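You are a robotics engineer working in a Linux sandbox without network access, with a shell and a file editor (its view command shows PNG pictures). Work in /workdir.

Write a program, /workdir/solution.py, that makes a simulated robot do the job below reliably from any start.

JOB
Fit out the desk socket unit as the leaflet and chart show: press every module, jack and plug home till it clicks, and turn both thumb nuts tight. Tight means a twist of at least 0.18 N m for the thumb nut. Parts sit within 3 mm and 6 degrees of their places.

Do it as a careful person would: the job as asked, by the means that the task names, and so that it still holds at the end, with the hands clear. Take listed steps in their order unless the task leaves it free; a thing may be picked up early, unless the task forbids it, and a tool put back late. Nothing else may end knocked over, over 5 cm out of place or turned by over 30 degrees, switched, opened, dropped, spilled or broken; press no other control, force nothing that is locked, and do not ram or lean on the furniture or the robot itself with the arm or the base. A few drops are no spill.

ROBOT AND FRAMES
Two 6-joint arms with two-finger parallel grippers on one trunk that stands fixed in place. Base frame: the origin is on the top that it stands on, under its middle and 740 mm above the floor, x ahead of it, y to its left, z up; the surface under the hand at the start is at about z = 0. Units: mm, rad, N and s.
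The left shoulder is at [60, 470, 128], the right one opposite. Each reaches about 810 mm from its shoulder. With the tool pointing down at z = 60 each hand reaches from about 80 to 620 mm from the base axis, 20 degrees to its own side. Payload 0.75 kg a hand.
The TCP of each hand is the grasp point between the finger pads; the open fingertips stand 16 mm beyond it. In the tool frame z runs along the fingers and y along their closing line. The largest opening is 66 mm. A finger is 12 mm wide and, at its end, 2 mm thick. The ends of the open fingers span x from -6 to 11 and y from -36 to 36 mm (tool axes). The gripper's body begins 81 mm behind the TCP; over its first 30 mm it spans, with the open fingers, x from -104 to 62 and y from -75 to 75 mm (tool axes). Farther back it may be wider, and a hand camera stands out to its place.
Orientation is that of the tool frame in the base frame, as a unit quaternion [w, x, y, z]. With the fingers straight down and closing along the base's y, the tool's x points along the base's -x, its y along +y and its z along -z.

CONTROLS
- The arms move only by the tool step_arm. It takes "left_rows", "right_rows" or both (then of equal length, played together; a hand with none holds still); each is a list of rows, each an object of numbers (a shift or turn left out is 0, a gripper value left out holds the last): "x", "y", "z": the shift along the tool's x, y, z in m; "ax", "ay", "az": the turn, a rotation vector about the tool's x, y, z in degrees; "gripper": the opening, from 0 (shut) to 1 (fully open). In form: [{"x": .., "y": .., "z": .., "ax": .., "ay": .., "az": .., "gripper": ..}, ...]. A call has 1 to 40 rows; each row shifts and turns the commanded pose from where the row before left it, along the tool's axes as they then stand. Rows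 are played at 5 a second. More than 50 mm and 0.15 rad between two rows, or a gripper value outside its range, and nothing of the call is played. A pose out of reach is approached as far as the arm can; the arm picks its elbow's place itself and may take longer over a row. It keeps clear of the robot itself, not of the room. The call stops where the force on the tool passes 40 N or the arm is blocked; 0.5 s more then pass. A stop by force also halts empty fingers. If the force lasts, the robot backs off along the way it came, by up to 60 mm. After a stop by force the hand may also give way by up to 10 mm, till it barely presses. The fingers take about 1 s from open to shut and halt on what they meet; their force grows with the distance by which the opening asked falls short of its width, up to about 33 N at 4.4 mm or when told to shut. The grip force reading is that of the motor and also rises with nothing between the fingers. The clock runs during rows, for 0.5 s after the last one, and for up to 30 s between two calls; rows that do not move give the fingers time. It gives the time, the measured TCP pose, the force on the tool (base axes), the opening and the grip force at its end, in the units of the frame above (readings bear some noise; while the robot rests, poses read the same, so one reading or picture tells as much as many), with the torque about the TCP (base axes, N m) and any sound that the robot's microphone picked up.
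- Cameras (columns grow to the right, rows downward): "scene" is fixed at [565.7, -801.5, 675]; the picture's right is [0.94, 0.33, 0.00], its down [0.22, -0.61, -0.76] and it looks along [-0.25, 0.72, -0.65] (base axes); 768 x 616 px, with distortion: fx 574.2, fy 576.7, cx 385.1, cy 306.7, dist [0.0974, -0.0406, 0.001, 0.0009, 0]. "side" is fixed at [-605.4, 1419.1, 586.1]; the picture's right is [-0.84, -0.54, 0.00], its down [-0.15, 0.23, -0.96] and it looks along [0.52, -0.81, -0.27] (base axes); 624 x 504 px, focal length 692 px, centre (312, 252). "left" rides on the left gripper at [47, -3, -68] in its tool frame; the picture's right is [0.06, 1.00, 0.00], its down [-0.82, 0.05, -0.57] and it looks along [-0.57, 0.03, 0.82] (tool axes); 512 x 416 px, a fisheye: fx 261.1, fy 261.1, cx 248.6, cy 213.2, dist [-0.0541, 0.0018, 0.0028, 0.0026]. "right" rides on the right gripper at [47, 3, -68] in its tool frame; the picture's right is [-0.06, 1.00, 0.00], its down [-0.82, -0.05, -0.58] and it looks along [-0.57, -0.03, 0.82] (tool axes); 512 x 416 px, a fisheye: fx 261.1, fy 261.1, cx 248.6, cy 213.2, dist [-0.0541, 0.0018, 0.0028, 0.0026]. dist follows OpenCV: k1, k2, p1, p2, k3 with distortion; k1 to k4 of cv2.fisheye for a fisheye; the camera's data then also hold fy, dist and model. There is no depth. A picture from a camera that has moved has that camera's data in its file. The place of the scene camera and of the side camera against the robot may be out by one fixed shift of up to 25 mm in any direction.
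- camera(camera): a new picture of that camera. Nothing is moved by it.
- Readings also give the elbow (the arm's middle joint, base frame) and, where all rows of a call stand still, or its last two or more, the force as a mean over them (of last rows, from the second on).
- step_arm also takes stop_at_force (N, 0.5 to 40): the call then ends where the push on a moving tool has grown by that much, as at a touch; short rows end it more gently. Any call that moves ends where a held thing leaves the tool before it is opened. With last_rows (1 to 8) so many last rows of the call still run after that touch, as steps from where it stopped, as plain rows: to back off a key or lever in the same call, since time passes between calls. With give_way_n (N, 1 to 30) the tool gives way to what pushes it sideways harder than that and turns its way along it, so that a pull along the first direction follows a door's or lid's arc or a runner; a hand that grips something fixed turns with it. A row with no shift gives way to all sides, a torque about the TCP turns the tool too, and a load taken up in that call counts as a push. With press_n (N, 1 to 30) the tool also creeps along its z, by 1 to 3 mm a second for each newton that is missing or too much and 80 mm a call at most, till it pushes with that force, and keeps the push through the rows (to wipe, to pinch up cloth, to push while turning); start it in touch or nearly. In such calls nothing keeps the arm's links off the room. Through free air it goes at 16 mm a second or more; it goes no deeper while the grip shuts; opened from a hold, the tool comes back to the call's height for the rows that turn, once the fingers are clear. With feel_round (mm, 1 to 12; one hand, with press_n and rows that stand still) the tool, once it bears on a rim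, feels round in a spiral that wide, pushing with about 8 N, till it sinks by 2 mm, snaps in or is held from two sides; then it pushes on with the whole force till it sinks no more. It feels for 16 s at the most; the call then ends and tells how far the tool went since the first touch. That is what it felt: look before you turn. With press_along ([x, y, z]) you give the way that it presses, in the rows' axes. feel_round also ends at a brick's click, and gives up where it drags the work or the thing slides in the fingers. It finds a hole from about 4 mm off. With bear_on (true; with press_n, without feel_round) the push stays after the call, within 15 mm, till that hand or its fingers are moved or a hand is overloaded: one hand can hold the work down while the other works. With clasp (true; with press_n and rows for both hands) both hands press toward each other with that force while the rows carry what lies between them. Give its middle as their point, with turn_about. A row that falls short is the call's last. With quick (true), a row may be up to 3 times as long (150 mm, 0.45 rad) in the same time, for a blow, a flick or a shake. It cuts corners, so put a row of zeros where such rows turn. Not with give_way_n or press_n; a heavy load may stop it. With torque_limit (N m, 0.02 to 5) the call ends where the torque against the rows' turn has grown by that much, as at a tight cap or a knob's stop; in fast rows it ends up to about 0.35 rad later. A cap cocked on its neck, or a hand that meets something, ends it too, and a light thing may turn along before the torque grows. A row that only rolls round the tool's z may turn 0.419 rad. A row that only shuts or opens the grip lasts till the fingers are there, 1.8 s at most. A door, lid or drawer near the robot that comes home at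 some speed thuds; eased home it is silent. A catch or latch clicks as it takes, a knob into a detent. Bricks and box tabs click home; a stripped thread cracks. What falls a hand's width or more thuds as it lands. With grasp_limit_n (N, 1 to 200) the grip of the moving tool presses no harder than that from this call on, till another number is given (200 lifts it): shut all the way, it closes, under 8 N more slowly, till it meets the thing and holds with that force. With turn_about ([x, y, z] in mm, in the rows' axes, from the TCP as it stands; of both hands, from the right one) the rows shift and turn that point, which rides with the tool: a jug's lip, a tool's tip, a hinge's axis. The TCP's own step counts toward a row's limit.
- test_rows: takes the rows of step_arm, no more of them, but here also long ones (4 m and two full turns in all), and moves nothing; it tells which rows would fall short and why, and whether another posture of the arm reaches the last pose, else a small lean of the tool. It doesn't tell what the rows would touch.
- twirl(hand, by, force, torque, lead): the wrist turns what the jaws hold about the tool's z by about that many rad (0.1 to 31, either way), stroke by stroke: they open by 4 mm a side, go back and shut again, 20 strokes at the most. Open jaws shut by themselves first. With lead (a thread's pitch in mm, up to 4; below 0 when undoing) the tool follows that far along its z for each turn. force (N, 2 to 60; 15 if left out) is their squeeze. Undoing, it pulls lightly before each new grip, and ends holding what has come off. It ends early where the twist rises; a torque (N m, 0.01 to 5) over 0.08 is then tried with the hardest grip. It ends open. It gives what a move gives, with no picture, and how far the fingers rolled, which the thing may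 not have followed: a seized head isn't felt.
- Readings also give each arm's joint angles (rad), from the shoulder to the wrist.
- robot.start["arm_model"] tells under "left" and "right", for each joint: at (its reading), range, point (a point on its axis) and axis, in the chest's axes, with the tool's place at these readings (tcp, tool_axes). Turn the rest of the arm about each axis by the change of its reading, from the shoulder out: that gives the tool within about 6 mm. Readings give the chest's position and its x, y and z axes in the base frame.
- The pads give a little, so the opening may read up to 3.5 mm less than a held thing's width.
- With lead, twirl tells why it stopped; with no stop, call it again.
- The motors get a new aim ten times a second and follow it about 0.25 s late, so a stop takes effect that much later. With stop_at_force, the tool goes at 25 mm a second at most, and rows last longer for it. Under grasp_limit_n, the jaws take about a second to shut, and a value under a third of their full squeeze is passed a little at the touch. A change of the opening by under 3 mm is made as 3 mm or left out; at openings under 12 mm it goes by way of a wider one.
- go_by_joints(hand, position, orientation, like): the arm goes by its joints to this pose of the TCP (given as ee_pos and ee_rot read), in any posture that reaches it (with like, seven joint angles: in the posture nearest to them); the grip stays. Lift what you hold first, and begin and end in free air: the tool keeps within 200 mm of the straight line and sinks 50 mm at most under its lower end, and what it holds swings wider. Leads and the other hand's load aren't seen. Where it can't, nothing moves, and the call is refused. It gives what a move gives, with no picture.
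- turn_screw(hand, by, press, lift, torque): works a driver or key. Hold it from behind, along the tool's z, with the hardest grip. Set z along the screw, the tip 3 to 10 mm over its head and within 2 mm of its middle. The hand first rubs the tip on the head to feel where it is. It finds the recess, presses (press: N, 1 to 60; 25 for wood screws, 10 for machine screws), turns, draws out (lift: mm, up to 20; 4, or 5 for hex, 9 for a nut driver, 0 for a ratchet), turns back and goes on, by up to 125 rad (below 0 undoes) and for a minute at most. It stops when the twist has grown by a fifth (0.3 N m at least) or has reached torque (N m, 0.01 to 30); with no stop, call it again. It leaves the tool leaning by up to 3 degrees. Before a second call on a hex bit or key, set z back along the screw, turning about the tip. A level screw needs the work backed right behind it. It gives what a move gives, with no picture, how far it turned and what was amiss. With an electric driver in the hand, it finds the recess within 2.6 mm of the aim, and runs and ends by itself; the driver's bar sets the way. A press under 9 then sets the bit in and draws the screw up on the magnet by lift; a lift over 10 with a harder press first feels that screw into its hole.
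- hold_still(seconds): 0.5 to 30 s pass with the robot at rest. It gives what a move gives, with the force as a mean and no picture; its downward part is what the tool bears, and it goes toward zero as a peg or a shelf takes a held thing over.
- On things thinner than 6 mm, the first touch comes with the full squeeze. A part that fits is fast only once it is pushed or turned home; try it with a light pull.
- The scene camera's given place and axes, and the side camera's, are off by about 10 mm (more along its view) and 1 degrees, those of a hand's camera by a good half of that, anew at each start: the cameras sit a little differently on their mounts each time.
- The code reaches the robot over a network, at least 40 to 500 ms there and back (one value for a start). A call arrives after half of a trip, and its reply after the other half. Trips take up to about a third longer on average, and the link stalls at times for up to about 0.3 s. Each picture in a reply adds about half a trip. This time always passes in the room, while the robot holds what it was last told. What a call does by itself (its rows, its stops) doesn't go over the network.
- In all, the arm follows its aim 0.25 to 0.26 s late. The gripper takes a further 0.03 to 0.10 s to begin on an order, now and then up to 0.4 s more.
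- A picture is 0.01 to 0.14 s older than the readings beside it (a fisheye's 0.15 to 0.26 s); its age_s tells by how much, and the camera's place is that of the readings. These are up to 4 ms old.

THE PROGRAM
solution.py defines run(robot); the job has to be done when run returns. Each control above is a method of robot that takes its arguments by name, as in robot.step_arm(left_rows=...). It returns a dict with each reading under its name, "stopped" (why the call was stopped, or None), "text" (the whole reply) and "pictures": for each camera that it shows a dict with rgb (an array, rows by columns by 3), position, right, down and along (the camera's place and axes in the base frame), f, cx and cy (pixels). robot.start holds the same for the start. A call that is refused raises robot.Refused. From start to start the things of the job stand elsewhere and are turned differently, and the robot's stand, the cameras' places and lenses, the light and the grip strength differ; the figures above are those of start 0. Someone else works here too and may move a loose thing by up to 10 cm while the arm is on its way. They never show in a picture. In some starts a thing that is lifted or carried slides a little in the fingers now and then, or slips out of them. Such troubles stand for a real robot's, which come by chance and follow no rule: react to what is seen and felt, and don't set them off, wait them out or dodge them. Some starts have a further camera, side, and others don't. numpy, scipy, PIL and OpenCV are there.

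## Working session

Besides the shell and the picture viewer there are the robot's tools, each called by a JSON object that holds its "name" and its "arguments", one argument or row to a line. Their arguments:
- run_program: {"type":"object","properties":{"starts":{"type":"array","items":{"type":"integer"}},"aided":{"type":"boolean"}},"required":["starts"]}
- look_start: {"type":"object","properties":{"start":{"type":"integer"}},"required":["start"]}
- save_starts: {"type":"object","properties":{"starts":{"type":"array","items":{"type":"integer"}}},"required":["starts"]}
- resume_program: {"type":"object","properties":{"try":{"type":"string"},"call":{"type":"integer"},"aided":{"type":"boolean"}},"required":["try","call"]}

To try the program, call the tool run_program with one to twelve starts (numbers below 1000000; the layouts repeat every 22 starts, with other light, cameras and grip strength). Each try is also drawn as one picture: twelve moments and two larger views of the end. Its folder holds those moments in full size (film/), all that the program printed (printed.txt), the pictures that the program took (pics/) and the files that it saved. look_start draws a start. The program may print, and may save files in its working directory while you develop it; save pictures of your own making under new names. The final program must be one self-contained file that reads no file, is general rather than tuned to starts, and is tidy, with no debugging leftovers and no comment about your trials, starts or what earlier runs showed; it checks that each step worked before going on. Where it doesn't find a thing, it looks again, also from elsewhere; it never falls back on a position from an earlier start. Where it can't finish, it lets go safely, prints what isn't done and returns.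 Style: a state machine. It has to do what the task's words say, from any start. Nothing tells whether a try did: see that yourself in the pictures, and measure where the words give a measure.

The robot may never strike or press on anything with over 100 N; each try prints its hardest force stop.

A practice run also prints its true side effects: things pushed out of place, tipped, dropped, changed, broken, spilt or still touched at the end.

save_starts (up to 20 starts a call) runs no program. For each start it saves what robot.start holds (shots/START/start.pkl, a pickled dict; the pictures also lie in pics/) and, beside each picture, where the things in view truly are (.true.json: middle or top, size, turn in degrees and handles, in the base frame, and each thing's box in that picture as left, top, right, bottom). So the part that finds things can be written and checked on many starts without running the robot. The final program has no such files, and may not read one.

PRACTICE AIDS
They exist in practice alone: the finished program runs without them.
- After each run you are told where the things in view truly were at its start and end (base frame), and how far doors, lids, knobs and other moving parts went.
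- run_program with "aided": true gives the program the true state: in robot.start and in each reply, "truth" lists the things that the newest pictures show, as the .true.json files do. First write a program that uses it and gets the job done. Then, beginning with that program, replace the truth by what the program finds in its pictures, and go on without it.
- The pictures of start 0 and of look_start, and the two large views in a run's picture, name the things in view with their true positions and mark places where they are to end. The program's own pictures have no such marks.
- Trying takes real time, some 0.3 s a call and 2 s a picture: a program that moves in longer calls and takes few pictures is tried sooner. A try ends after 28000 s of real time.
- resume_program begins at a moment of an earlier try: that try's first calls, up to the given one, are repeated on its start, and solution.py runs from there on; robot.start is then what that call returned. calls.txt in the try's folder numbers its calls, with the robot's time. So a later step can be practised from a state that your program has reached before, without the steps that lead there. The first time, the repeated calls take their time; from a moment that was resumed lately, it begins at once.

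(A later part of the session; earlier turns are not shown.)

```bash
cd /workdir; cat src/0_head.py src/a_geom.py src/c_arm.py src/e_rcontrol.py
```

```text
"""Fits out the desk socket unit: modules, jacks, top frame, thumb nuts, safety plug and charger, dongles.

The hands' cameras first look at the unit from several postures, which tells how the arms' readings err, and then at the
whole table, where each part is found by its colour and edges. A planner picks for each part the hand, the grasp and any
hand-over or regrasp that brings it upright over its seat; it is felt into the hole, pushed till it clicks and then looked at.
Job, at the end of the file, is the state machine."""
import collections
import enum
import itertools
import math
import re

import cv2
import numpy as np

HANDS = ("left", "right")
EX, EY, EZ = np.eye(3)
norm = np.linalg.norm
rad = np.radians


# ---------------------------------------------------------------- poses (4 x 4, millimetres; also stacks of them)

def rot(axis, angle):
    R = np.zeros(np.shape(angle) + (3, 3))
    i, j = (axis + 1) % 3, (axis + 2) % 3
    R[..., axis, axis] = 1
    R[..., i, i] = R[..., j, j] = np.cos(angle)
    R[..., j, i] = np.sin(angle)
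    R[..., i, j] = -R[..., j, i]
    return R


def rot_x(angle):
    return rot(0, angle)


def rot_y(angle):
    return rot(1, angle)


def rot_z(angle):
    return rot(2, angle)


def exp_rot(v):
    return cv2.Rodrigues(np.asarray(v, float))[0]


def log_rot(R):
    axis = np.array([R[2, 1] - R[1, 2], R[0, 2] - R[2, 0], R[1, 0] - R[0, 1]]) / 2
    cosine = (np.trace(R) - 1) / 2
    if cosine < -0.999:
        return cv2.Rodrigues(np.ascontiguousarray(R))[0].ravel()
    return unit(axis) * math.atan2(norm(axis), cosine)


def pose(p=(0, 0, 0), R=np.eye(3)):
    T = np.zeros(np.broadcast_shapes(np.shape(p)[:-1], R.shape[:-2]) + (4, 4))
    T[..., :3, :3], T[..., :3, 3], T[..., 3, 3] = R, p, 1
    return T


def inv(T):
    R = np.swapaxes(T[..., :3, :3], -1, -2)
    return pose(-(R @ T[..., :3, 3:])[..., 0], R)


def apply(T, P):
    """Many points by one pose, or one point by many poses."""
    if T.ndim > 2:
        return T[..., :3, :3] @ np.asarray(P, float) + T[..., :3, 3]
    return np.asarray(P, float) @ T[:3, :3].T + T[:3, 3]


def shifted(T, d):
    return pose(T[..., :3, 3] + d, T[..., :3, :3])


def nudged(T, x):
    """T shifted by x[:3] and turned about its own origin by x[3:], both in the outer axes."""
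    return pose(T[:3, 3] + x[:3], exp_rot(x[3:]) @ T[:3, :3])


def difference(A, B):
    """The nudge that takes B to A."""
    return np.r_[A[:3, 3] - B[:3, 3], log_rot(A[:3, :3] @ B[:3, :3].T)]


def unit(v):
    v = np.asarray(v, float)
    return v / (norm(v, axis=-1, keepdims=True) + 1e-12)


def angle_to(direction, axis):
    """Degrees between unit vectors and an axis."""
    return np.degrees(np.arccos(np.clip(direction @ axis, -1, 1)))


def circle_steps(degrees):
    return rad(np.arange(0, 360, degrees))


DOWN = np.diag([-1.0, 1.0, -1.0])


# ---------------------------------------------------------------- the arms' geometry and its errors

SIDE = {"left": 1, "right": -1}
UPPER, FOREARM, WRIST = np.array([60.0, 0, 300]), 300.0, 199.75
JOINT_LOW = np.array([-1.12, -1.70, 0.40, -2.95, 0.22, -3.0])
JOINT_HIGH = np.array([1.32, 1.17, 2.65, 2.95, 2.10, 3.0])
USUAL = np.array([0.6, 0.3, 1.3, 0, 1.5, 0])
ERROR_SD = np.r_[np.radians([1.0, 1.0, 1.0, 2.0, 2.0, 2.0]), np.radians([0.01, 0.1, 0.15, 0.4, 0.5, 1.0]), np.radians([0.2] * 6),
                 [4, 4, 4], np.radians([0.5] * 3), [3, 3, 3], np.radians([0.45] * 3)]


def shoulder(hand):
    return np.array([60.0, 470.0 * SIDE[hand], 128.0])


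def links(hand, q):
    """The poses of the upper arm, the forearm and the tool, for an arm without errors."""
    s, q = -SIDE[hand], np.moveaxis(q, -1, 0)
    upper = pose(shoulder(hand), rot_z(s * q[0]) @ rot_y(q[1]))
    forearm = upper @ pose(UPPER, rot_y(q[2]) @ rot_z(s * q[3]))
    return upper, forearm, forearm @ pose(EZ * FOREARM, rot_y(q[4])) @ pose(EZ * WRIST, rot_z(s * q[5]))


def forward(hand, q):
    return links(hand, q)[2]


def chain(hand, q):
    """A point on each joint's axis, the axes, and the tool's pose."""
    s, (upper, forearm, T) = -SIDE[hand], links(hand, q)
    foot, elbow, wrist = upper[:3, 3], forearm[:3, 3], T[:3, 3] - WRIST * T[:3, 2]
    return (np.array([foot, foot, elbow, wrist, wrist, wrist]),
            np.array([s * EZ, upper[:3, 1], upper[:3, 1], s * forearm[:3, 2], forearm[:3, 1], s * T[:3, 2]]), T)


def backward(hand, T):
    """The joint angles (elbow up, wrist bent down) for tool poses; NaN where out of reach."""
    s = -SIDE[hand]
    w = T[..., :3, 3] - T[..., :3, 2] * WRIST - shoulder(hand)
    upper, offset = math.hypot(UPPER[0], UPPER[2]), math.atan2(UPPER[0], UPPER[2])
    c = ((w * w).sum(-1) - upper ** 2 - FOREARM ** 2) / (2 * upper * FOREARM)
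    bend, swing = np.arccos(np.where(np.abs(c) > 1, np.nan, c)), np.arctan2(w[..., 1], w[..., 0])
    lean = np.arctan2(norm(w[..., :2], axis=-1), w[..., 2]) - np.arctan2(FOREARM * np.sin(bend), upper + FOREARM * c)
    M = rot_y(-lean - bend) @ rot_z(-swing) @ T[..., :3, :3]
    return np.stack([s * swing, lean - offset, bend + offset, s * np.arctan2(M[..., 1, 2], M[..., 0, 2]),
                     np.arccos(np.clip(M[..., 2, 2], -1, 1)), s * np.arctan2(M[..., 2, 1], -M[..., 2, 0])], -1)


def strain(q):
    """A cost for joints near their ends; infinite beyond them."""
    room = np.nan_to_num(np.minimum(q - JOINT_LOW, JOINT_HIGH - q), nan=-1)
    cost = 3 * np.exp(-np.maximum(room, 0) / (0.03, 0.05, 0.06, 0.1, 0.1, 0.08)).sum(-1)
    return np.where(room.min(-1) > 0, cost + 0.1 * np.nan_to_num(q[..., 3]) ** 2, np.inf)


def weight_torques(points, axes, T):
    """Roughly what the arm's own weight asks of each joint, in N m."""
    centres = np.array([0.3 * points[1] + 0.7 * points[2], 0.45 * points[2] + 0.55 * points[3], apply(T, (-10, 0, -110))])
    loads = np.array([0.8, 1.0, 0.9]) * 9.81e-3 * (np.arange(6)[:, None] <= (1, 2, 5))
    levers = (loads[:, :, None] * (centres - points[:, None])).sum(1)
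    return levers[:, 0] * axes[:, 1] - levers[:, 1] * axes[:, 0]


class Geometry:
    """Where an arm's camera and fingers truly are at given joint readings.

    The errors are each joint's offset, sag and scale, the stand's shift and turn, and those of the camera's mount.
    eye is the camera's pose against the fingers, as the camera itself sees them."""

    def __init__(self, hand, mount):
        self.hand, self.given_mount, self.eye = hand, mount, mount
        self.set_errors(np.zeros(len(ERROR_SD)))

    def set_errors(self, x):
        self.errors = x
        self.stand = nudged(pose(shoulder(self.hand)), x[18:24]) @ pose(-shoulder(self.hand))
        self.mount = nudged(self.given_mount, x[24:30])
        self.fingers = self.mount @ inv(self.eye)

    def joint_error(self, q):
        x = self.errors
        return x[:6] + x[6:12] * weight_torques(*chain(self.hand, q)) + x[12:18] * (q - USUAL)

    def tool(self, q):
        return self.stand @ forward(self.hand, q + self.joint_error(q)) @ self.fingers

    def rough_links(self, q):
        upper, forearm, T = links(self.hand, q + self.errors[:6] + self.errors[12:18] * (q - USUAL))
        return self.stand @ upper, self.stand @ forearm, self.stand @ T @ self.fingers

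    def rough_joints(self, T):
        q = backward(self.hand, inv(self.stand) @ T @ inv(self.fingers)) - self.errors[:6]
        return q - self.errors[12:18] * (q - USUAL)

    def joints(self, T):
        """The readings that put the tool at T; NaN where out of reach."""
        q = backward(self.hand, inv(self.stand) @ T @ inv(self.fingers))
        return q - self.joint_error(q - self.joint_error(q - self.errors[:6]))

    def slopes(self, q, about):
        """The tool's pose, and how each error nudges a thing that rides with the camera at the point about."""
        load = weight_torques(*chain(self.hand, q))
        points, axes, T = chain(self.hand, q + self.joint_error(q))
        points, axes, T = apply(self.stand, points), axes @ self.stand[:3, :3].T, self.stand @ T

        def turning(axes, points):
            return np.vstack([np.cross(axes, about - points).T, axes.T])

        joints, tool_axes = turning(axes, points), T[:3, :3].T
        return T, np.hstack([joints, joints * load, joints * (q - USUAL), np.eye(6)[:, :3], turning(np.eye(3), points[0]),
                             np.vstack([tool_axes.T, np.zeros((3, 3))]), turning(tool_axes, (T @ self.mount)[:3, 3])])


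def loosened(information, lever, shift, turn):
    """The information on a pose that remains if the camera, at lever from it, is unsure by shift (mm) and turn (degrees)."""
    spread = np.linalg.inv(firm(shift, turn, lever=lever))
    return np.linalg.inv(np.linalg.inv(information + 1e-6 * np.eye(6)) + spread)


class Calibration:
    """Learns the errors of both arms, and at first the unit's place, from views of the unit."""

    def __init__(self, geometries, unit_pose):
        self.geometries, self.unit, self.unit_free = geometries, unit_pose, True
        self.sightings = {hand: [] for hand in HANDS}

    def add(self, view, fit):
        information = loosened(fit.information * 0.25, view.T[:3, 3] - fit.T[:3, 3], 0.2, 0.06)
        kept = self.sightings[view.hand]
        kept.append((view.q, inv(view.T) @ fit.T, information))
        if len(kept) > 50:
            del kept[12]

    def solve(self, rounds=1):
        n = len(ERROR_SD)
        for _ in range(rounds):
            H = np.diag(np.r_[1 / ERROR_SD ** 2, 1 / ERROR_SD ** 2, np.full(3, 1e-4 if self.unit_free else 1e12)])
            g = -H @ np.r_[self.geometries["left"].errors, self.geometries["right"].errors, 0, 0, 0]
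            for k, hand in enumerate(HANDS):
                geometry, own = self.geometries[hand], np.r_[k * n:k * n + n, 2 * n:2 * n + 3]
                for q, seen, information in self.sightings[hand]:
                    T, J = geometry.slopes(q, self.unit[:3, 3])
                    J = np.c_[J, -np.eye(6)[:, (0, 1, 5)]]
                    r = difference(self.unit, T @ geometry.mount @ seen)
                    trust = 1 / (1 + r @ information @ r / 40)
                    H[np.ix_(own, own)] += J.T @ information @ J * trust
                    g[own] += J.T @ information @ r * trust
            step = np.linalg.solve(H, g)
            for k, hand in enumerate(HANDS):
                self.geometries[hand].set_errors(self.geometries[hand].errors + step[k * n:k * n + n])
            self.unit = nudged(self.unit, np.r_[step[-3:-1], 0, 0, 0, step[-1]])


# ---------------------------------------------------------------- moving the arms

class Trouble(Exception):
    """A step did not go as it should."""


def friction(hand, q):
    """How far each joint hangs from its command, and how far it trails it when it moves (rad)."""
    load = weight_torques(*chain(hand, q))[1]
    return np.array([0, 1 + 2 * load, 7, 0, 0, 0]) / 1000, np.array([2.3, 2 + 1.3 * abs(load), 8.5, 2, 3, 2.3]) / 1000


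STIFFNESS = np.array([60, 265, 227, 40, 60, 10.0])
EMPTY = 1.8


class Arm:
    """One arm: its readings, the command that it is believed to hold, and its load with its pose in the tool's axes."""

    def __init__(self, hand, start):
        self.hand = hand
        self.offset, self.offset_sums = np.zeros(6), (np.eye(6) * 0.02, np.zeros(6))
        self.read(start)
        self.geometry = Geometry(hand, inv(forward(hand, self.q)) @ View(start["pictures"][hand]).T)
        self.command, self.bias, self.lean = self.q.copy(), np.zeros((2, 6)), np.zeros(6)
        self.load, self.grasp, self.held_width = None, None, 0.0

    def read(self, reply):
        angles = np.delete(reply[self.hand + "_joint angles"], 2)
        self.reading = pose(reply[self.hand + "_ee_pos"], forward(self.hand, angles)[:3, :3])
        self.q = backward(self.hand, shifted(self.reading, self.offset[:3] + self.reading[:3, :3] @ self.offset[3:]))
        self.width, self.squeeze = reply[self.hand + "_width"], reply[self.hand + "_finger_force"]
        self.force, self.torque = np.array(reply[self.hand + "_ft_force"]), np.array(reply[self.hand + "_torque"])

    def read_picture(self, view):
        """Take the finer pose that comes with a picture, and learn how the plain readings differ from it."""
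        T = view.T @ inv(self.geometry.given_mount)
        self.q = backward(self.hand, T)
        A, gap = np.c_[np.eye(3), T[:3, :3]], T[:3, 3] - self.reading[:3, 3]
        if norm(gap - A @ self.offset) < 4:
            self.offset_sums = self.offset_sums[0] + A.T @ A, self.offset_sums[1] + A.T @ gap
            self.offset = np.linalg.solve(*self.offset_sums)

    @property
    def tool(self):
        return self.geometry.tool(self.q)

    def joints(self, T):
        q = self.geometry.joints(T)
        if np.isnan(q).any():
            raise Trouble("a pose is out of reach")
        return q

    def line(self, A, B, step=10.0):
        """Joint angles along the straight way between two tool poses."""
        d = difference(B, A)
        n = max(1, math.ceil(max(norm(d[:3]) / step, norm(d[3:]) / (step * 0.006))))
        return [self.joints(nudged(A, d * i / n)) for i in range(1, n + 1)]

    def through(self, stops):
        """Joint angles, closely spaced, from here through the stops."""
        way = [self.q]
        for stop in stops:
            way += list(np.linspace(way[-1], stop, 2 + int(np.abs((stop - way[-1]) * (1, 1, 1, 0.5, 0.5, 0.3)).max() / 0.025))[1:])
        return np.array(way)

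    def paced(self, way, gaps):
        """One set of joint angles a row along a way: slower at both ends and where the gaps to other things are small."""
        T = forward(self.hand, way)
        lengths = np.maximum(norm(np.diff(T[:, :3, 3], axis=0), axis=1) / 38, norm(np.diff(T[:, :3, :3], axis=0), axis=(1, 2)) / 0.18)
        along = np.r_[0, np.cumsum(lengths / np.clip(np.minimum(gaps[1:], gaps[:-1]) / 24, 0.25, 1) + 1e-6)]
        steps = np.r_[0.6, np.ones(max(0, math.ceil(along[-1] - 1.45))), 0.6, 0.25]
        marks = np.cumsum(steps) / steps.sum() * along[-1]
        return list(np.array([np.interp(marks, along, column) for column in way.T]).T)

    def commands(self, way):
        """The commands that make the joints follow a way despite their friction, ending with that friction relaxed."""
        self.lean, last, out = np.zeros(6), self.q, []
        for q in way:
            self.lean = np.clip(self.lean + (q - last) / 0.0015, -1, 1)
            hang, trail = friction(self.hand, q)
            out.append(q - hang + self.bias.mean(0) + (trail + (self.bias[1] - self.bias[0]) / 2) * self.lean)
            last = q
        return out + [out[-1], last - hang + self.bias.mean(0)]

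    def learn(self, goal):
        """After a slow move: note by how much each joint misses its goal when it comes from this side, and less so from the other."""
        self.bias += (goal - self.q) * (0.8 + 0.2 * np.outer((-1, 1), self.lean))

    def bearing(self, point, force):
        """The command that makes the soft joints, from where they are, bear on a point with a force (N)."""
        points, axes, _ = chain(self.hand, self.q)
        return self.q - friction(self.hand, self.q)[0] + self.bias.mean(0) + np.cross(axes, point - points) @ force / 1000 / STIFFNESS

    def rebase(self):
        """The robot has made the measured pose its command."""
        self.command, self.bias = self.q.copy(), np.tile(friction(self.hand, self.q)[0], (2, 1))

    def rows(self, commands):
        """Rows of step_arm that lead through the commands; a step too long for one row is split."""
        rows, here = [], forward(self.hand, self.command)
        for command in commands:
            goal = forward(self.hand, command)
            d = difference(goal, here)
            n = max(1, math.ceil(norm(d[:3]) / 49), math.ceil(norm(d[3:]) / 0.148))
            for _ in range(n):
                then = nudged(here, d / n)
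                step = inv(here) @ then
                rows.append(dict(zip(("x", "y", "z", "ax", "ay", "az"),
                                     np.r_[step[:3, 3] / 1000, np.degrees(log_rot(step[:3, :3]))].tolist())))
                here = then
        self.command = commands[-1] if commands else self.command
        return rows


class Body:
    """The robot's calls, with both arms' readings kept up to date."""

    def __init__(self, robot):
        self.robot = robot
        self.arms = {hand: Arm(hand, robot.start) for hand in HANDS}
        self.text, self.stopped, self.sounds, self.pictures = "", None, [], 0

    def call(self, name, **arguments):
        try:
            reply = getattr(self.robot, name)(**arguments)
        except self.robot.Refused as refusal:
            raise Trouble(f"the robot refused: {refusal}") from None
        for arm in self.arms.values():
            arm.read(reply)
        self.text, self.stopped = self.text + reply["text"], reply["stopped"]
        self.sounds += re.findall(r"snap|pop|click", " ".join(re.findall(r"heard:(.*)", reply["text"])))

    def play(self, commands, widths=None, **options):
        """Play each arm's commands together. Returns whether all ran to their end."""
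        rows = {arm: arm.rows(own) for arm, own in commands.items()}
        count = max(map(len, rows.values()))
        for arm, own in rows.items():
            own += [{"x": 0.0} for _ in range(count - len(own))]
            if widths and arm in widths:
                own[0]["gripper"] = min(1.0, widths[arm] / OPENING)
        self.text = ""
        for i in range(0, count, 40):
            self.call("step_arm", **{arm.hand + "_rows": own[i:i + 40] for arm, own in rows.items()}, **options)
            whole = not self.stopped and "out of reach" not in self.text
            if not whole or "press_n" in options:
                for arm in rows:
                    arm.rebase()
            if any(arm.load and arm.width < EMPTY for arm in self.arms.values()):
                raise Trouble("a thing left the fingers")
            if not whole:
                return False
        return True

    def follow(self, ways, widths=None, slow=True):
        """Follow ways through free air. Where the arms come to rest after a slow move tells of their friction."""
        if not self.play({arm: arm.commands(way) for arm, way in ways.items()}, widths):
            raise Trouble(f"a move was cut short: {self.stopped or 'out of reach'}")
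        for arm, way in ways.items():
            log("   off", arm.hand[0], (forward(arm.hand, arm.q) - forward(arm.hand, way[-1]))[:3, 3], arm=arm, way=way, slow=slow)
            if slow:
                arm.learn(way[-1])
            else:
                arm.bias[:] = arm.bias.mean(0)

    def roll(self, arm, angle, step, **options):
        """Turn the hand about its own axis. Returns whether it went all the way."""
        count = math.ceil(abs(angle) / step)
        self.call("step_arm", **{arm.hand + "_rows": [{"az": math.degrees(angle / count)}] * count}, **options)
        arm.command = arm.command - np.eye(6)[5] * SIDE[arm.hand] * angle
        if self.stopped:
            arm.rebase()
        return not self.stopped

    def look(self, arm):
        view = View(self.robot.camera(camera=arm.hand)["pictures"][arm.hand])
        geometry, self.pictures = arm.geometry, self.pictures + 1
        arm.read_picture(view)
        view.number, view.hand, view.q, view.opening, view.tool = self.pictures, arm.hand, arm.q, arm.width, arm.tool
        view.T = view.tool @ geometry.eye
        view.unmasked = view.free.copy()
        mask_own_fingers(view, geometry.eye, arm.width)
        return view
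```

```bash
cd /workdir; cat src/k_job.py
```

```text
# ---------------------------------------------------------------- the job

State = enum.Enum("State", "SURVEY CHOOSE SEEK APPROACH TAKE DECIDE HAND_OVER SET_DOWN INSERT INSPECT PRESS TIGHTEN "
                           "TAKE_FRAME SET_FRAME RECOVER FINISH END")
MOST_EFFORTS, MOST_TROUBLES = 24, 80
TIGHT, NUT_OPENING = 0.25, 33.0
SLID = 4.0


def backed(T, distance):
    return T @ pose((0, 0, -distance))


def lifted(T, height):
    return shifted(T, EZ * height)


class Job:
    """The state machine. Each state is the method of its name, and returns the next state."""

    def __init__(self, robot):
        self.room = Room(make_things())
        self.body = Scout(robot, self.room)
        self.arms = list(self.body.arms.values())
        self.thing, self.plan, self.arm, self.detail, self.attempt = None, None, None, None, None
        self.reached, self.reason, self.troubles = None, None, 0

    def run(self, state=State.SURVEY):
        while state is not State.END:
            log(state.name, self.thing and self.thing.name, job=self, state=state)
            self.attempt = None if state is not State.RECOVER else self.attempt
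            try:
                state = getattr(self, state.name.lower())()
            except Trouble as trouble:
                log("TROUBLE", trouble)
                self.troubles, self.reason = self.troubles + 1, trouble
                state = State.END if state is State.FINISH else State.RECOVER if self.troubles < MOST_TROUBLES else State.FINISH
            self.listen()
        undone = [thing.name for thing in self.room.things if not thing.home]
        print("Not done: " + ", ".join(undone) if undone else "Every part has clicked home and both thumb nuts are tight.")

    def listen(self):
        """Note what has clicked in and what has popped out. Returns whether the thing in hand is clicked in."""
        sounds, self.body.sounds = self.body.sounds, []
        for sound in sounds:
            fast = [t for t in self.room.things if t.clicked]
            if sound != "pop" and self.thing:
                self.thing.clicked = True
            elif fast:
                loosened = self.thing if self.thing in fast else min(fast, key=lambda t: min(norm(t.middle - a.tool[:3, 3]) for a in self.arms))
                loosened.clicked, loosened.home = False, False
        return bool(self.thing and self.thing.clicked)

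    def survey(self):
        room = self.room
        views = self.body.survey()
        frame, loose = next(t for t in room.things if t.kind is FRAME), [t for t in room.things if t.kind is not FRAME]
        find_frame(views, frame, room, room.unit @ pose((FRAME_X, 0, 12)), 15, 4)
        find_boards(views, room)
        find_things(views, loose, room, True)
        room.unexplored = []
        log("unit", room.unit[:3, 3], [(t.name, round(t.merit, 2)) for t in room.things if t.merit < SURE])
        self.body.seek([t for t in loose if t.merit < SURE], None, views)
        for thing in loose:
            thing.searches = int(thing.pose is None)
        left, right = (t for t in loose if t.kind is NUT)
        if left.pose is not None and right.pose is not None and left.pose[1, 3] < right.pose[1, 3]:
            left.pose, right.pose = right.pose, left.pose
        return State.CHOOSE

    def in_the_way(self, thing, margin):
        """The loose things that are on a thing's way into its seat, or that lie on the frame."""
        seat = self.room.seats(thing)[0]
        poses = lifted(seat, np.arange(2, thing.kind.depth + 25, 8)[:, None])
        if thing.kind is FRAME:
            poses = np.concatenate([poses, lifted(thing.pose, np.array([[8], [20]]))])
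        hulls = shape_hulls(thing.shape, pose())
        return [t for t in self.room.placed([thing]) if not (t.home or t.entered or t.kind is FRAME)
                and clearance(hulls, poses, Blocks([(t.shape.boxes, t.pose, 0)]), margin + 1).min() < margin]

    def takes_up(self, thing, aside):
        """Plan for a thing, and tell whether there is a way."""
        self.thing, thing.efforts = thing, thing.efforts + 1
        self.plan = Plan(self.body, thing, aside)
        return np.isfinite(self.plan.pick(self.arms).cost)

    def choose(self):
        """Take the leaflet's steps in their order; first find what is lost, and clear away what is in the way."""
        todo = [t for t in self.room.things if not t.home]
        step = min((t.step for t in todo), default=0)
        self.thing = next((t for t in todo if t.pose is None and t.searches < (3 if t.step == step else 1)), None)
        if self.thing:
            return State.SEEK
        due = [t for t in todo if t.step == step and t.pose is not None and t.efforts < MOST_EFFORTS]
        due.sort(key=lambda t: (not t.entered, t.efforts // 8, round(t.shape.hi[2]), abs(t.middle[1])))
        blockers = {t: [] if t.entered else self.in_the_way(t, -1) for t in due}
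        for blocker in dict.fromkeys(sum(blockers.values(), [])):
            if blocker.efforts < MOST_EFFORTS and self.takes_up(blocker, True):
                return State.APPROACH
        for thing in (t for t in due if not blockers[t]):
            if thing.kind is FRAME or thing.entered:
                self.thing, thing.efforts = thing, thing.efforts + 1
                return State.TAKE_FRAME if thing.kind is FRAME else State.TIGHTEN if thing.kind is NUT else State.PRESS
            if self.takes_up(thing, False):
                return State.APPROACH
        for thing in due:
            near = [t for t in self.room.placed([thing]) if not (t.home or t.entered or t.kind is FRAME)
                    and norm(t.middle - thing.middle) < t.shape.radius + thing.shape.radius + 25]
            for neighbour in near + self.in_the_way(thing, 25):
                if neighbour.efforts < MOST_EFFORTS and self.takes_up(neighbour, True):
                    return State.APPROACH
        for thing in due:
            thing.efforts += 6
            thing.lose(thing.middle)
        return State.CHOOSE if due else State.FINISH

    def seek(self):
        thing = self.thing
        thing.searches += 1
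        if thing.kind is FRAME:
            self.body.seek_frame(thing)
        else:
            self.body.seek([thing], thing.last_seen)
        if thing.pose is not None:
            thing.searches = 0
        return State.CHOOSE

    def stand_off(self, arms):
        """Go near the best grasp, and return it."""
        pick = self.plan.pick(arms)
        if not np.isfinite(pick.cost):
            raise Trouble("no way to take it")
        self.arm, self.thing.pose, self.attempt = pick.arm, pick.pose, (pick.arm.hand, pick.pose @ pick.tool)
        goal = lifted(backed(pick.pose @ pick.tool, 25), 28)
        log("  pick %.1f" % pick.cost, self.arm.hand, "site", self.plan.grasps.points[pick.number][2], self.plan.grasps.widths[pick.number], "open", pick.opening, "tilt %.0f" % angle_to(goal[:3, 2], -EZ), "skew %.0f" % angle_to(pick.tool[:3, 1], self.plan.grasps.tools[pick.number, :3, 1]), self.thing.middle)
        if np.abs(difference(goal, self.arm.tool) / (12, 12, 12, 0.2, 0.2, 0.2)).max() > 1 or abs(pick.opening - self.arm.width) > 2:
            self.body.park(self.body.other(self.arm))
            self.body.travel(self.arm, goal, pick.opening)
        return pick

    def approach(self):
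        self.stand_off(self.arms)
        if self.body.sight_lying(self.body.look(self.arm), self.thing, 7.5):
            return State.TAKE
        self.thing.lose(self.thing.middle)
        return State.CHOOSE

    def close_on(self, arm, number, T):
        """Shut the fingers on the thing at T, which they square and centre."""
        grasps, opening = self.plan.grasps, arm.width
        self.body.grip({arm: 0})
        log("  shut", arm.width, grasps.widths[number], arm.force)
        if abs(arm.width + 0.7 - grasps.widths[number]) > 2.6:
            self.body.grip({arm: opening})
            raise Trouble("the fingers did not shut on it as they should")
        T = inv(self.reached) @ T
        point, closing = apply(T, grasps.points[number]), T[:3, :3] @ grasps.tools[number, :3, 1]
        arm.grasp = pose(point * (1, 0, 1), exp_rot(np.cross(closing, EY))) @ pose(-point) @ T
        arm.load, arm.held_width = self.thing, grasps.widths[number]

    def reach(self, arm, goal):
        self.body.slide(arm, goal, 5)
        miss = norm(apply(arm.tool, TIP) - apply(goal, TIP))
        log("  reached", apply(inv(goal), arm.tool[:3, 3]), arm.force)
        if miss > 6:
            raise Trouble("the fingers were held up")
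        if miss > 1.6:
            self.body.slide(arm, goal, 3)
            log("  reached", apply(inv(goal), arm.tool[:3, 3]), arm.force)
        self.reached = arm.tool

    def take(self):
        body, thing = self.body, self.thing
        pick, arm = self.stand_off([self.arm]), self.arm
        body.slide(arm, backed(thing.pose @ pick.tool, 18), 10)
        if not body.sight_lying(body.look(arm), thing, 3):
            thing.lose(thing.middle)
            raise Trouble("it is no longer there")
        self.reach(arm, thing.pose @ pick.tool)
        self.close_on(arm, pick.number, thing.pose)
        thing.lose(thing.middle)
        body.withdraw(arm, 60, EZ)
        body.sight_load(arm, body.look(arm))
        return State.DECIDE

    def decide(self):
        self.thing.efforts += 1
        cost, state, self.detail = self.plan.next_move(self.arm)
        if not self.plan.aside and (self.thing.efforts > MOST_EFFORTS or not np.isfinite(cost)):
            self.plan = Plan(self.body, self.thing, True)
            cost, state, self.detail = self.plan.next_move(self.arm)
        log("  next %.1f" % cost, self.arm.hand, "tilt %.0f" % angle_to(inv(self.arm.grasp)[:3, 2], -EZ))
        if np.isfinite(cost) and self.thing.efforts < MOST_EFFORTS + 5:
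            return state
        self.put_off([self.arm])
        return State.CHOOSE

    def put_off(self, arms):
        """Lower what the hands hold till it bears, and let go."""
        for _ in range(3):
            heights = [arm.tool[2, 3] for arm in arms]
            self.body.play({arm: [arm.command] * 25 for arm in arms}, press_n=4, press_along=(-arms[0].tool[2, :3]).tolist())
            if max(height - arm.tool[2, 3] for height, arm in zip(heights, arms)) < 40:
                break
        for arm in arms:
            arm.load.lose(apply(arm.tool, TIP))
        self.let_go({arm: arm.width + 12 for arm in arms})

    def let_go(self, openings, distance=22, rise=30):
        for arm in openings:
            arm.load = None
        self.body.grip(openings)
        for arm in openings:
            self.body.withdraw(arm, distance)
            if rise:
                self.body.withdraw(arm, rise, EZ)

    def hand_over(self):
        body, thing, giver, number = self.body, self.thing, self.arm, self.detail
        taker, grasp = body.other(giver), self.plan.grasps.tools[number]
        opening, self.attempt = self.plan.grasps.widths[number] + 2 * PASS_SLACK, ("pass", grasp)
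        place = meeting(body, giver, grasp, opening)
        log("  meet", place[:3, 3], "site", self.plan.grasps.points[number][2], self.plan.grasps.widths[number], "V %.0f" % angle_to(grasp[:3, 2], inv(giver.grasp)[:3, 2]))
        body.park(taker)
        body.travel(giver, place @ inv(giver.grasp))
        if body.sight_load(giver, body.look(giver)) > SLID:
            return State.DECIDE
        T, views = giver.tool @ giver.grasp, []
        body.travel(taker, backed(T @ grasp, 62), opening)
        views.append(body.look(taker))
        body.slide(taker, backed(T @ grasp, 22), 10)
        views.append(body.look(taker))
        hand = [(solid_shape(gripper_boxes(giver.width)), giver.tool)]
        fits = [fit_shape(views, thing.shape, shifted(T, d), firm(1.2, 0.8, lever=T[:3, :3] @ thing.shape.middle), hand, (5, 3, 2), T, 200)
                for d in np.r_[np.zeros((1, 3)), np.eye(3) * 2.5, np.eye(3) * -2.5]]
        fit = max(fits, key=lambda f: f.score - 0.01 * norm(f.T - T) ** 2)
        log("  offered %.2f" % fit.score, difference(fit.T, T) * (1, 1, 1, 57, 57, 57))
        show(views[1], "offered", thing, fit.T)
        if fit.score < 0.45 and body.sight_load(giver, body.look(giver)) > SLID:
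            body.withdraw(taker, 50)
            return State.DECIDE
        T = fit.T if fit.score > 0.35 else T
        self.reach(taker, T @ grasp)
        self.close_on(taker, number, T)
        self.arm = taker
        self.let_go({giver: giver.held_width + 2 * PASS_SLACK}, 65, 0)
        body.sight_load(taker, body.look(taker))
        body.park(giver)
        return State.DECIDE

    def set_down(self):
        body, arm, thing, (place, opening) = self.body, self.arm, self.thing, self.detail
        self.attempt = arm.hand, place @ inv(arm.grasp)
        log("  down at", apply(place, thing.shape.middle), place[2, :3])
        body.park(body.other(arm))
        body.travel(arm, lifted(place, 50) @ inv(arm.grasp))
        if body.sight_load(arm, body.look(arm)) > SLID:
            return State.DECIDE
        body.slide(arm, lifted(place, 8) @ inv(arm.grasp), 10)
        body.slide(arm, lifted(place, -1) @ inv(arm.grasp), 2.5)
        height = (arm.tool @ arm.grasp - place)[2, 3]
        log("  down", (arm.tool @ arm.grasp - place)[:3, 3], arm.force)
        if height > 5:
            raise Trouble("something is under it")
        thing.pose, thing.merit = lifted(arm.tool @ arm.grasp, -height), SURE
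        self.let_go({arm: opening})
        return State.CHOOSE

    def feel(self, arm, force):
        """Press down and feel round for the hole."""
        self.body.play({arm: [arm.command] * 3}, press_n=force, feel_round=3, press_along=(-arm.tool[2, :3]).tolist())

    def push(self, arm, point, forces):
        """Push straight down at a point, ever harder till it clicks, and ease off."""
        for force in forces:
            if self.listen():
                break
            command = arm.bearing(point, -EZ * force)
            whole = self.body.play({arm: list(np.linspace(arm.command, command, 4)[1:]) + [command] * 3})
            log("  push", force, "%.1f" % apply(arm.tool, TIP)[2], arm.force)
            if not whole:
                break
        for _ in range(2):
            self.body.play({arm: [arm.bearing(point, -EZ)] * 2})

    def is_in(self, arm, seat):
        """Whether the held thing has clicked, or is seen to have entered its hole. Sets its pose if so."""
        body, thing, height = self.body, self.thing, 0.0
        if not self.listen():
            view = body.look(arm)
            body.sight_load(arm, view)
            T = view.tool @ arm.grasp
            off = difference(T, body.sight_place(view, thing.seat + EZ * thing.kind.depth, [(thing.shape, T)], thing.host) @ seat)
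            log("  in?", off * (1, 1, 1, 57, 57, 57))
            height = off[2]
            if norm(off[:2]) > 3 or norm(off[3:5]) > rad(10) or height > thing.kind.depth - np.clip(0.4 * thing.kind.depth, 3.5, 9):
                return False
        thing.pose, thing.entered, thing.presses = lifted(seat, height), True, 0
        return True

    def insert(self):
        """Bring the thing over its hole as the camera sees both, and feel it in."""
        body, arm, thing, (seat, opening) = self.body, self.arm, self.thing, self.detail
        depth, self.attempt, thing.offered = thing.kind.depth, (arm.hand, seat @ inv(arm.grasp)), True
        inward = unit((shoulder(arm.hand) - seat[:3, 3]) * (1, 1, 0))
        body.park(body.other(arm))
        body.travel(arm, lifted(seat, depth + 38) @ inv(arm.grasp))
        for offset in (0.6 * inward, 0 * inward, 2 * inward, np.cross(EZ, inward) * 1.5, np.cross(inward, EZ) * 1.5):
            body.slide(arm, lifted(seat, depth + 12) @ inv(arm.grasp))
            view = body.look(arm)
            if body.sight_load(arm, view) > SLID:
                body.withdraw(arm, 25, EZ)
                return State.DECIDE
            found = body.sight_place(view, thing.seat + EZ * depth, [(thing.shape, view.tool @ arm.grasp)], thing.host) @ seat
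            body.hover(arm, shifted(found, EZ * (depth + 2.5) + offset) @ inv(arm.grasp), arm.grasp[:3, 3], 0.9)
            log("  over", (arm.tool @ arm.grasp - found)[:3, 3] - EZ * depth, inward)
            self.feel(arm, 6 if thing.kind is NUT else 20)
            log("  felt", (arm.tool @ arm.grasp - found)[:3, 3], arm.force)
            before = arm.grasp
            if self.is_in(arm, seat):
                self.let_go({arm: opening}, 30, 0)
                return State.INSPECT
            body.withdraw(arm, max(20, depth + 22 - (arm.tool @ arm.grasp - found)[2, 3]), EZ)
            if norm(arm.grasp - before) > SLID:
                break
        raise Trouble("it does not go in")

    def inspect(self):
        """A part is home when it has clicked and is seen to sit low."""
        thing = self.thing
        seat = self.room.seat_near(thing, thing.pose)
        merit, _ = self.body.sight_seated(self.body.look(self.arm), thing)
        if self.listen() and ((thing.pose - seat)[2, 3] < 1.8 or thing.presses > 0):
            thing.pose, thing.home = seat, True
        elif merit < 0.56 and not thing.clicked:
            thing.lose(seat[:3, 3])
        elif thing.presses > 2:
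            thing.entered = False
        self.body.withdraw(self.arm, 25, EZ)
        return State.CHOOSE

    def come_over(self, point, width, turns):
        """Bring the best placed hand, upright, over a point of the thing in its seat. Returns its pose there, as it sees it."""
        body, thing, options = self.body, self.thing, []
        tools = np.array([tool_at(apply(thing.pose, point), self.room.unit[:3, :3] @ rot_z(rad(turn)) @ EY, -EZ) for turn in turns])
        gaps = clearance(gripper_hulls(width), tools, self.room.blocks([thing]), 8)
        for arm in self.arms:
            q = arm.geometry.rough_joints(tools)
            costs = strain(q) + strain(arm.geometry.rough_joints(lifted(tools, 30))) + crowding(gaps) + 0.1 * np.nan_to_num(np.abs(q - arm.q)).sum(1)
            options.append((costs.min(), arm, tools[costs.argmin()]))
        cost, self.arm, goal = min(options, key=lambda option: option[0])
        if not np.isfinite(cost):
            raise Trouble("no hand gets there")
        body.park(body.other(self.arm))
        body.travel(self.arm, lifted(goal, 30), width)
        merit, error = body.sight_seated(body.look(self.arm), thing)
        if merit < 0.56 and not thing.clicked:
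            thing.lose(thing.middle)
            raise Trouble("it is not in its seat")
        return error @ tool_at(apply(thing.pose, point), goal[:3, 1], -EZ)

    def press(self):
        """Press a part home with the fingertips."""
        thing = self.thing
        thing.presses += 1
        top = EZ * (42 if thing.kind is MODULE else thing.shape.hi[2])
        goal = self.come_over(top, thing.kind.straddle, (0, 180) if thing.kind.straddle else (0, 90, 180, 270))
        self.body.slide(self.arm, lifted(goal, 1), 5)
        clicked, thing.clicked = thing.clicked, False
        self.push(self.arm, apply(goal, TIP), (10, 18) if clicked else (10, 18, 26, 32, 32))
        thing.clicked = self.listen() or clicked
        self.body.withdraw(self.arm, 30)
        self.body.grip({self.arm: 50})
        return State.INSPECT

    def stroke(self, arm, goal, squeeze, angle, step, torque):
        """Take the nut anew and turn it on by an angle. Returns whether the twist rose to a torque (N m) on the way."""
        body, end = self.body, 2.8 * SIDE[arm.hand]
        body.grip({arm: NUT_OPENING})
        if abs(arm.q[5] + end) < angle + 0.05:
            body.roll(arm, SIDE[arm.hand] * (arm.q[5] - end), 0.41)
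        goal = min(goal @ pose(R=rot_z(circle_steps(0.5))), key=lambda T: norm(T - arm.tool))
        if norm((goal - arm.tool)[:3, 3]) > 1.5:
            body.hover(arm, goal, np.zeros(3), 1.5)
        body.grip({arm: 0}, squeeze)
        log("  stroke", arm.width, arm.squeeze, (arm.tool - goal)[:3, 3], "%.2f" % arm.q[5], "%.2f" % arm.torque[2])
        if abs(arm.width - 24.3) > 2.5:
            raise Trouble("the nut is not between the fingers")
        stopped = not body.roll(arm, angle, step, torque_limit=torque)
        log("  turned", arm.width, arm.squeeze, (arm.tool - goal)[:3, 3], "%.2f" % arm.q[5], "%.2f" % arm.torque[2], arm.force)
        return stopped

    def tighten(self):
        """Run a thumb nut down with a light grip, then turn it with a firm one. It is home when the twist has risen and it sits low."""
        body, nut = self.body, self.thing
        seat = lifted(self.room.seats(nut)[0], -NUT_TRAVEL)
        goal = self.come_over(EZ * (5.5 + (seat - nut.pose)[2, 3]), NUT_OPENING + 4, range(0, 360, 30)) @ pose((TIP[0], 0, 0))
        arm = self.arm
        self.reach(arm, goal)
        any(self.stroke(arm, goal, 12, 5.5, 0.4, 0.1) for _ in range(10))
        tight = any(self.stroke(arm, goal, 200, 1.5, 0.04, TIGHT) for _ in range(4))
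        body.grip({arm: NUT_OPENING + 4})
        body.withdraw(arm, 30, EZ)
        body.sight_seated(body.look(arm), nut)
        if tight and (nut.pose - seat)[2, 3] < 3:
            nut.pose, nut.home = seat, True
        return State.CHOOSE

    def take_frame(self):
        """Take the frame by both ends."""
        body, frame, seat, goals, sighted = self.body, self.thing, self.room.seats(self.thing)[0], {}, {}
        frame.pose = max(frame.pose @ pose(R=rot_z(circle_steps(180))), key=lambda T: T[1, 1])
        for arm in self.arms:
            side, ends = SIDE[arm.hand], np.array([165, 175, 155, 185, 145, 135, 125])
            tools = np.array([tool_at(np.array([0, side * y, 3.0]), side * EX, -EZ) for y in ends])
            costs = access(arm, np.array([frame.pose, seat])[:, None] @ tools, 58.2, self.room.blocks([frame]), 45, frame.mishaps)[0]
            grasp = tools[np.argmin(np.minimum(costs, 50).sum(0) + np.abs(ends - 165) / 40)]
            self.attempt = arm.hand, frame.pose @ grasp
            body.travel(arm, lifted(frame.pose @ grasp, 42), OPENING)
            view, others = body.look(arm), self.room.shapes([frame])
            starts = [frame.pose] + best_starts([view], frame.shape, [frame.pose], level_shifts(7, 1), 1, others, 150)
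            fit = best_fit([view], frame.shape, starts, firm((2, 2, 0.6), 0.4, lever=(frame.pose @ grasp - frame.pose)[:3, 3]), others)
            log("  frame %.2f" % fit.score, grasp[1, 3], difference(fit.T, frame.pose) * (1, 1, 1, 57, 57, 57))
            show(view, "frame", frame, fit.T, grasp[:3, 3])
            if fit.score < 0.4:
                frame.lose(frame.middle)
                return State.CHOOSE
            goals[arm], sighted[arm] = fit.T @ grasp, fit.T
        body.follow({arm: arm.line(arm.tool, goal, 6) for arm, goal in goals.items()})
        grasps = {arm: inv(arm.tool) @ sighted[arm] for arm in self.arms}
        body.grip({arm: 0 for arm in self.arms})
        if any(abs(arm.width - 57.7) > 2.5 for arm in self.arms):
            body.grip({arm: OPENING for arm in self.arms})
            raise Trouble("the fingers did not shut on the frame")
        for arm in self.arms:
            arm.load, arm.grasp = frame, grasps[arm]
        self.detail = frame.pose
        frame.lose(frame.middle)
        return State.SET_FRAME

    def set_frame(self):
        """Carry the frame over the studs, and feel each end onto its own."""
        body, frame, start, seat = self.body, self.thing, self.detail, self.room.seats(self.thing)[0]
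        holes, studs = {arm: EY * STUD_Y * SIDE[arm.hand] for arm in self.arms}, {}
        held, over = {arm: inv(start) @ arm.tool for arm in self.arms}, lifted(seat, FRAME.depth + 14)

        def carry(A, B, count):
            body.follow({arm: [arm.joints(nudged(A, difference(B, A) * k / count) @ held[arm]) for k in range(1, count + 1)] for arm in self.arms})

        def gap(arm):
            return apply(arm.tool @ arm.grasp, holes[arm]) - studs[arm]

        raised = lifted(start, (over - start)[2, 3])
        carry(start, raised, 8)
        carry(raised, over, 10)
        for _ in range(3):
            for arm in self.arms:
                view = body.look(arm)
                T = view.tool @ arm.grasp
                fit = fit_shape([view], frame.shape, T, firm(1.3, 1.0, lever=T[:3, :3] @ holes[arm]), self.room.shapes())
                arm.grasp = inv(view.tool) @ fit.T
                studs[arm] = apply(body.sight_place(view, holes[arm] + EZ * 50, [(frame.shape, fit.T)]) @ seat, holes[arm])
                log("  frame %.2f" % fit.score, gap(arm))
            body.follow({arm: [arm.joints(shifted(arm.tool, (EZ * (FRAME.depth + 2) - gap(arm)) * k / 4)) for k in range(1, 5)] for arm in self.arms})
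            for arm in self.arms * 3:
                if gap(arm)[2] > 1.0:
                    self.feel(arm, 8)
                    log("  felt", *[gap(a) for a in self.arms])
            if max(gap(arm)[2] for arm in self.arms) < 8:
                break
            body.follow({arm: [arm.joints(lifted(arm.tool, (FRAME.depth + 12 - gap(arm)[2]) * k / 8)) for k in range(1, 9)] for arm in self.arms})
        else:
            carry(over, raised, 10)
            carry(raised, start, 10)
            frame.pose = start
            self.let_go({arm: OPENING for arm in self.arms})
            return State.CHOOSE
        body.play({arm: [arm.command] * 10 for arm in self.arms}, press_n=10)
        log("  pressed", *[gap(a) for a in self.arms])
        frame.pose, heights = seat, []
        self.let_go({arm: OPENING for arm in self.arms}, 35, 0)
        for arm in self.arms:
            view = body.look(arm)
            body.sight_place(view, holes[arm] + EZ * 50, [])
            fit = best_fit([view], frame.shape, lifted(seat, np.array([[0], [3], [7]])), firm((0.5, 0.5, 2), 0.7, lever=holes[arm]), self.room.shapes([frame]))
            heights.append((apply(fit.T, holes[arm]) - apply(seat, holes[arm]))[2] if fit.score > 0.35 else np.inf)
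            show(view, "seated", frame, fit.T, holes[arm])
            body.withdraw(arm, 25, EZ)
        log("  frame heights", heights)
        frame.home = max(heights) < 2.5
        return State.CHOOSE

    def recover(self):
        """Back off, and see what the hands still hold."""
        body = self.body
        body.call("hold_still", seconds=1.0)
        if self.thing and self.attempt:
            self.thing.mishaps.append(self.attempt)
        dropped = [arm for arm in self.arms if arm.load and arm.width < EMPTY]
        for arm in dropped:
            arm.load.lose(apply(arm.tool, TIP))
            arm.load = None
        holders = [arm for arm in self.arms if arm.load]
        if holders and holders[0].load.kind is FRAME:
            self.put_off(holders)
            holders = []
        elif len(holders) > 1:
            self.let_go({body.other(self.arm): body.other(self.arm).width + 2 * PASS_SLACK}, 0, 0)
            holders = [self.arm]
        for arm in self.arms:
            if arm not in holders and (arm.tool[2, 3] < 120 or norm((arm.tool - body.other(arm).tool)[:3, 3]) < 80):
                body.withdraw(arm, 55)
        if not holders:
            return State.SURVEY if self.room.unexplored else State.CHOOSE
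        self.arm = holders[0]
        if self.listen() and self.thing.kind is not NUT:
            self.thing.pose = self.room.seat_near(self.thing, self.arm.tool @ self.arm.grasp)
            self.thing.entered = True
            self.let_go({self.arm: self.arm.width + 9}, 30, 0)
            return State.INSPECT
        if self.arm.tool[2, 3] < 140:
            body.withdraw(self.arm, 35, EZ)
        body.sight_load(self.arm, body.look(self.arm))
        return State.DECIDE

    def finish(self):
        holders = [arm for arm in self.arms if arm.load]
        if holders:
            self.put_off(holders)
        for arm in self.arms:
            self.body.park(arm)
        return State.END


def run(robot):
    Job(robot).run()
```

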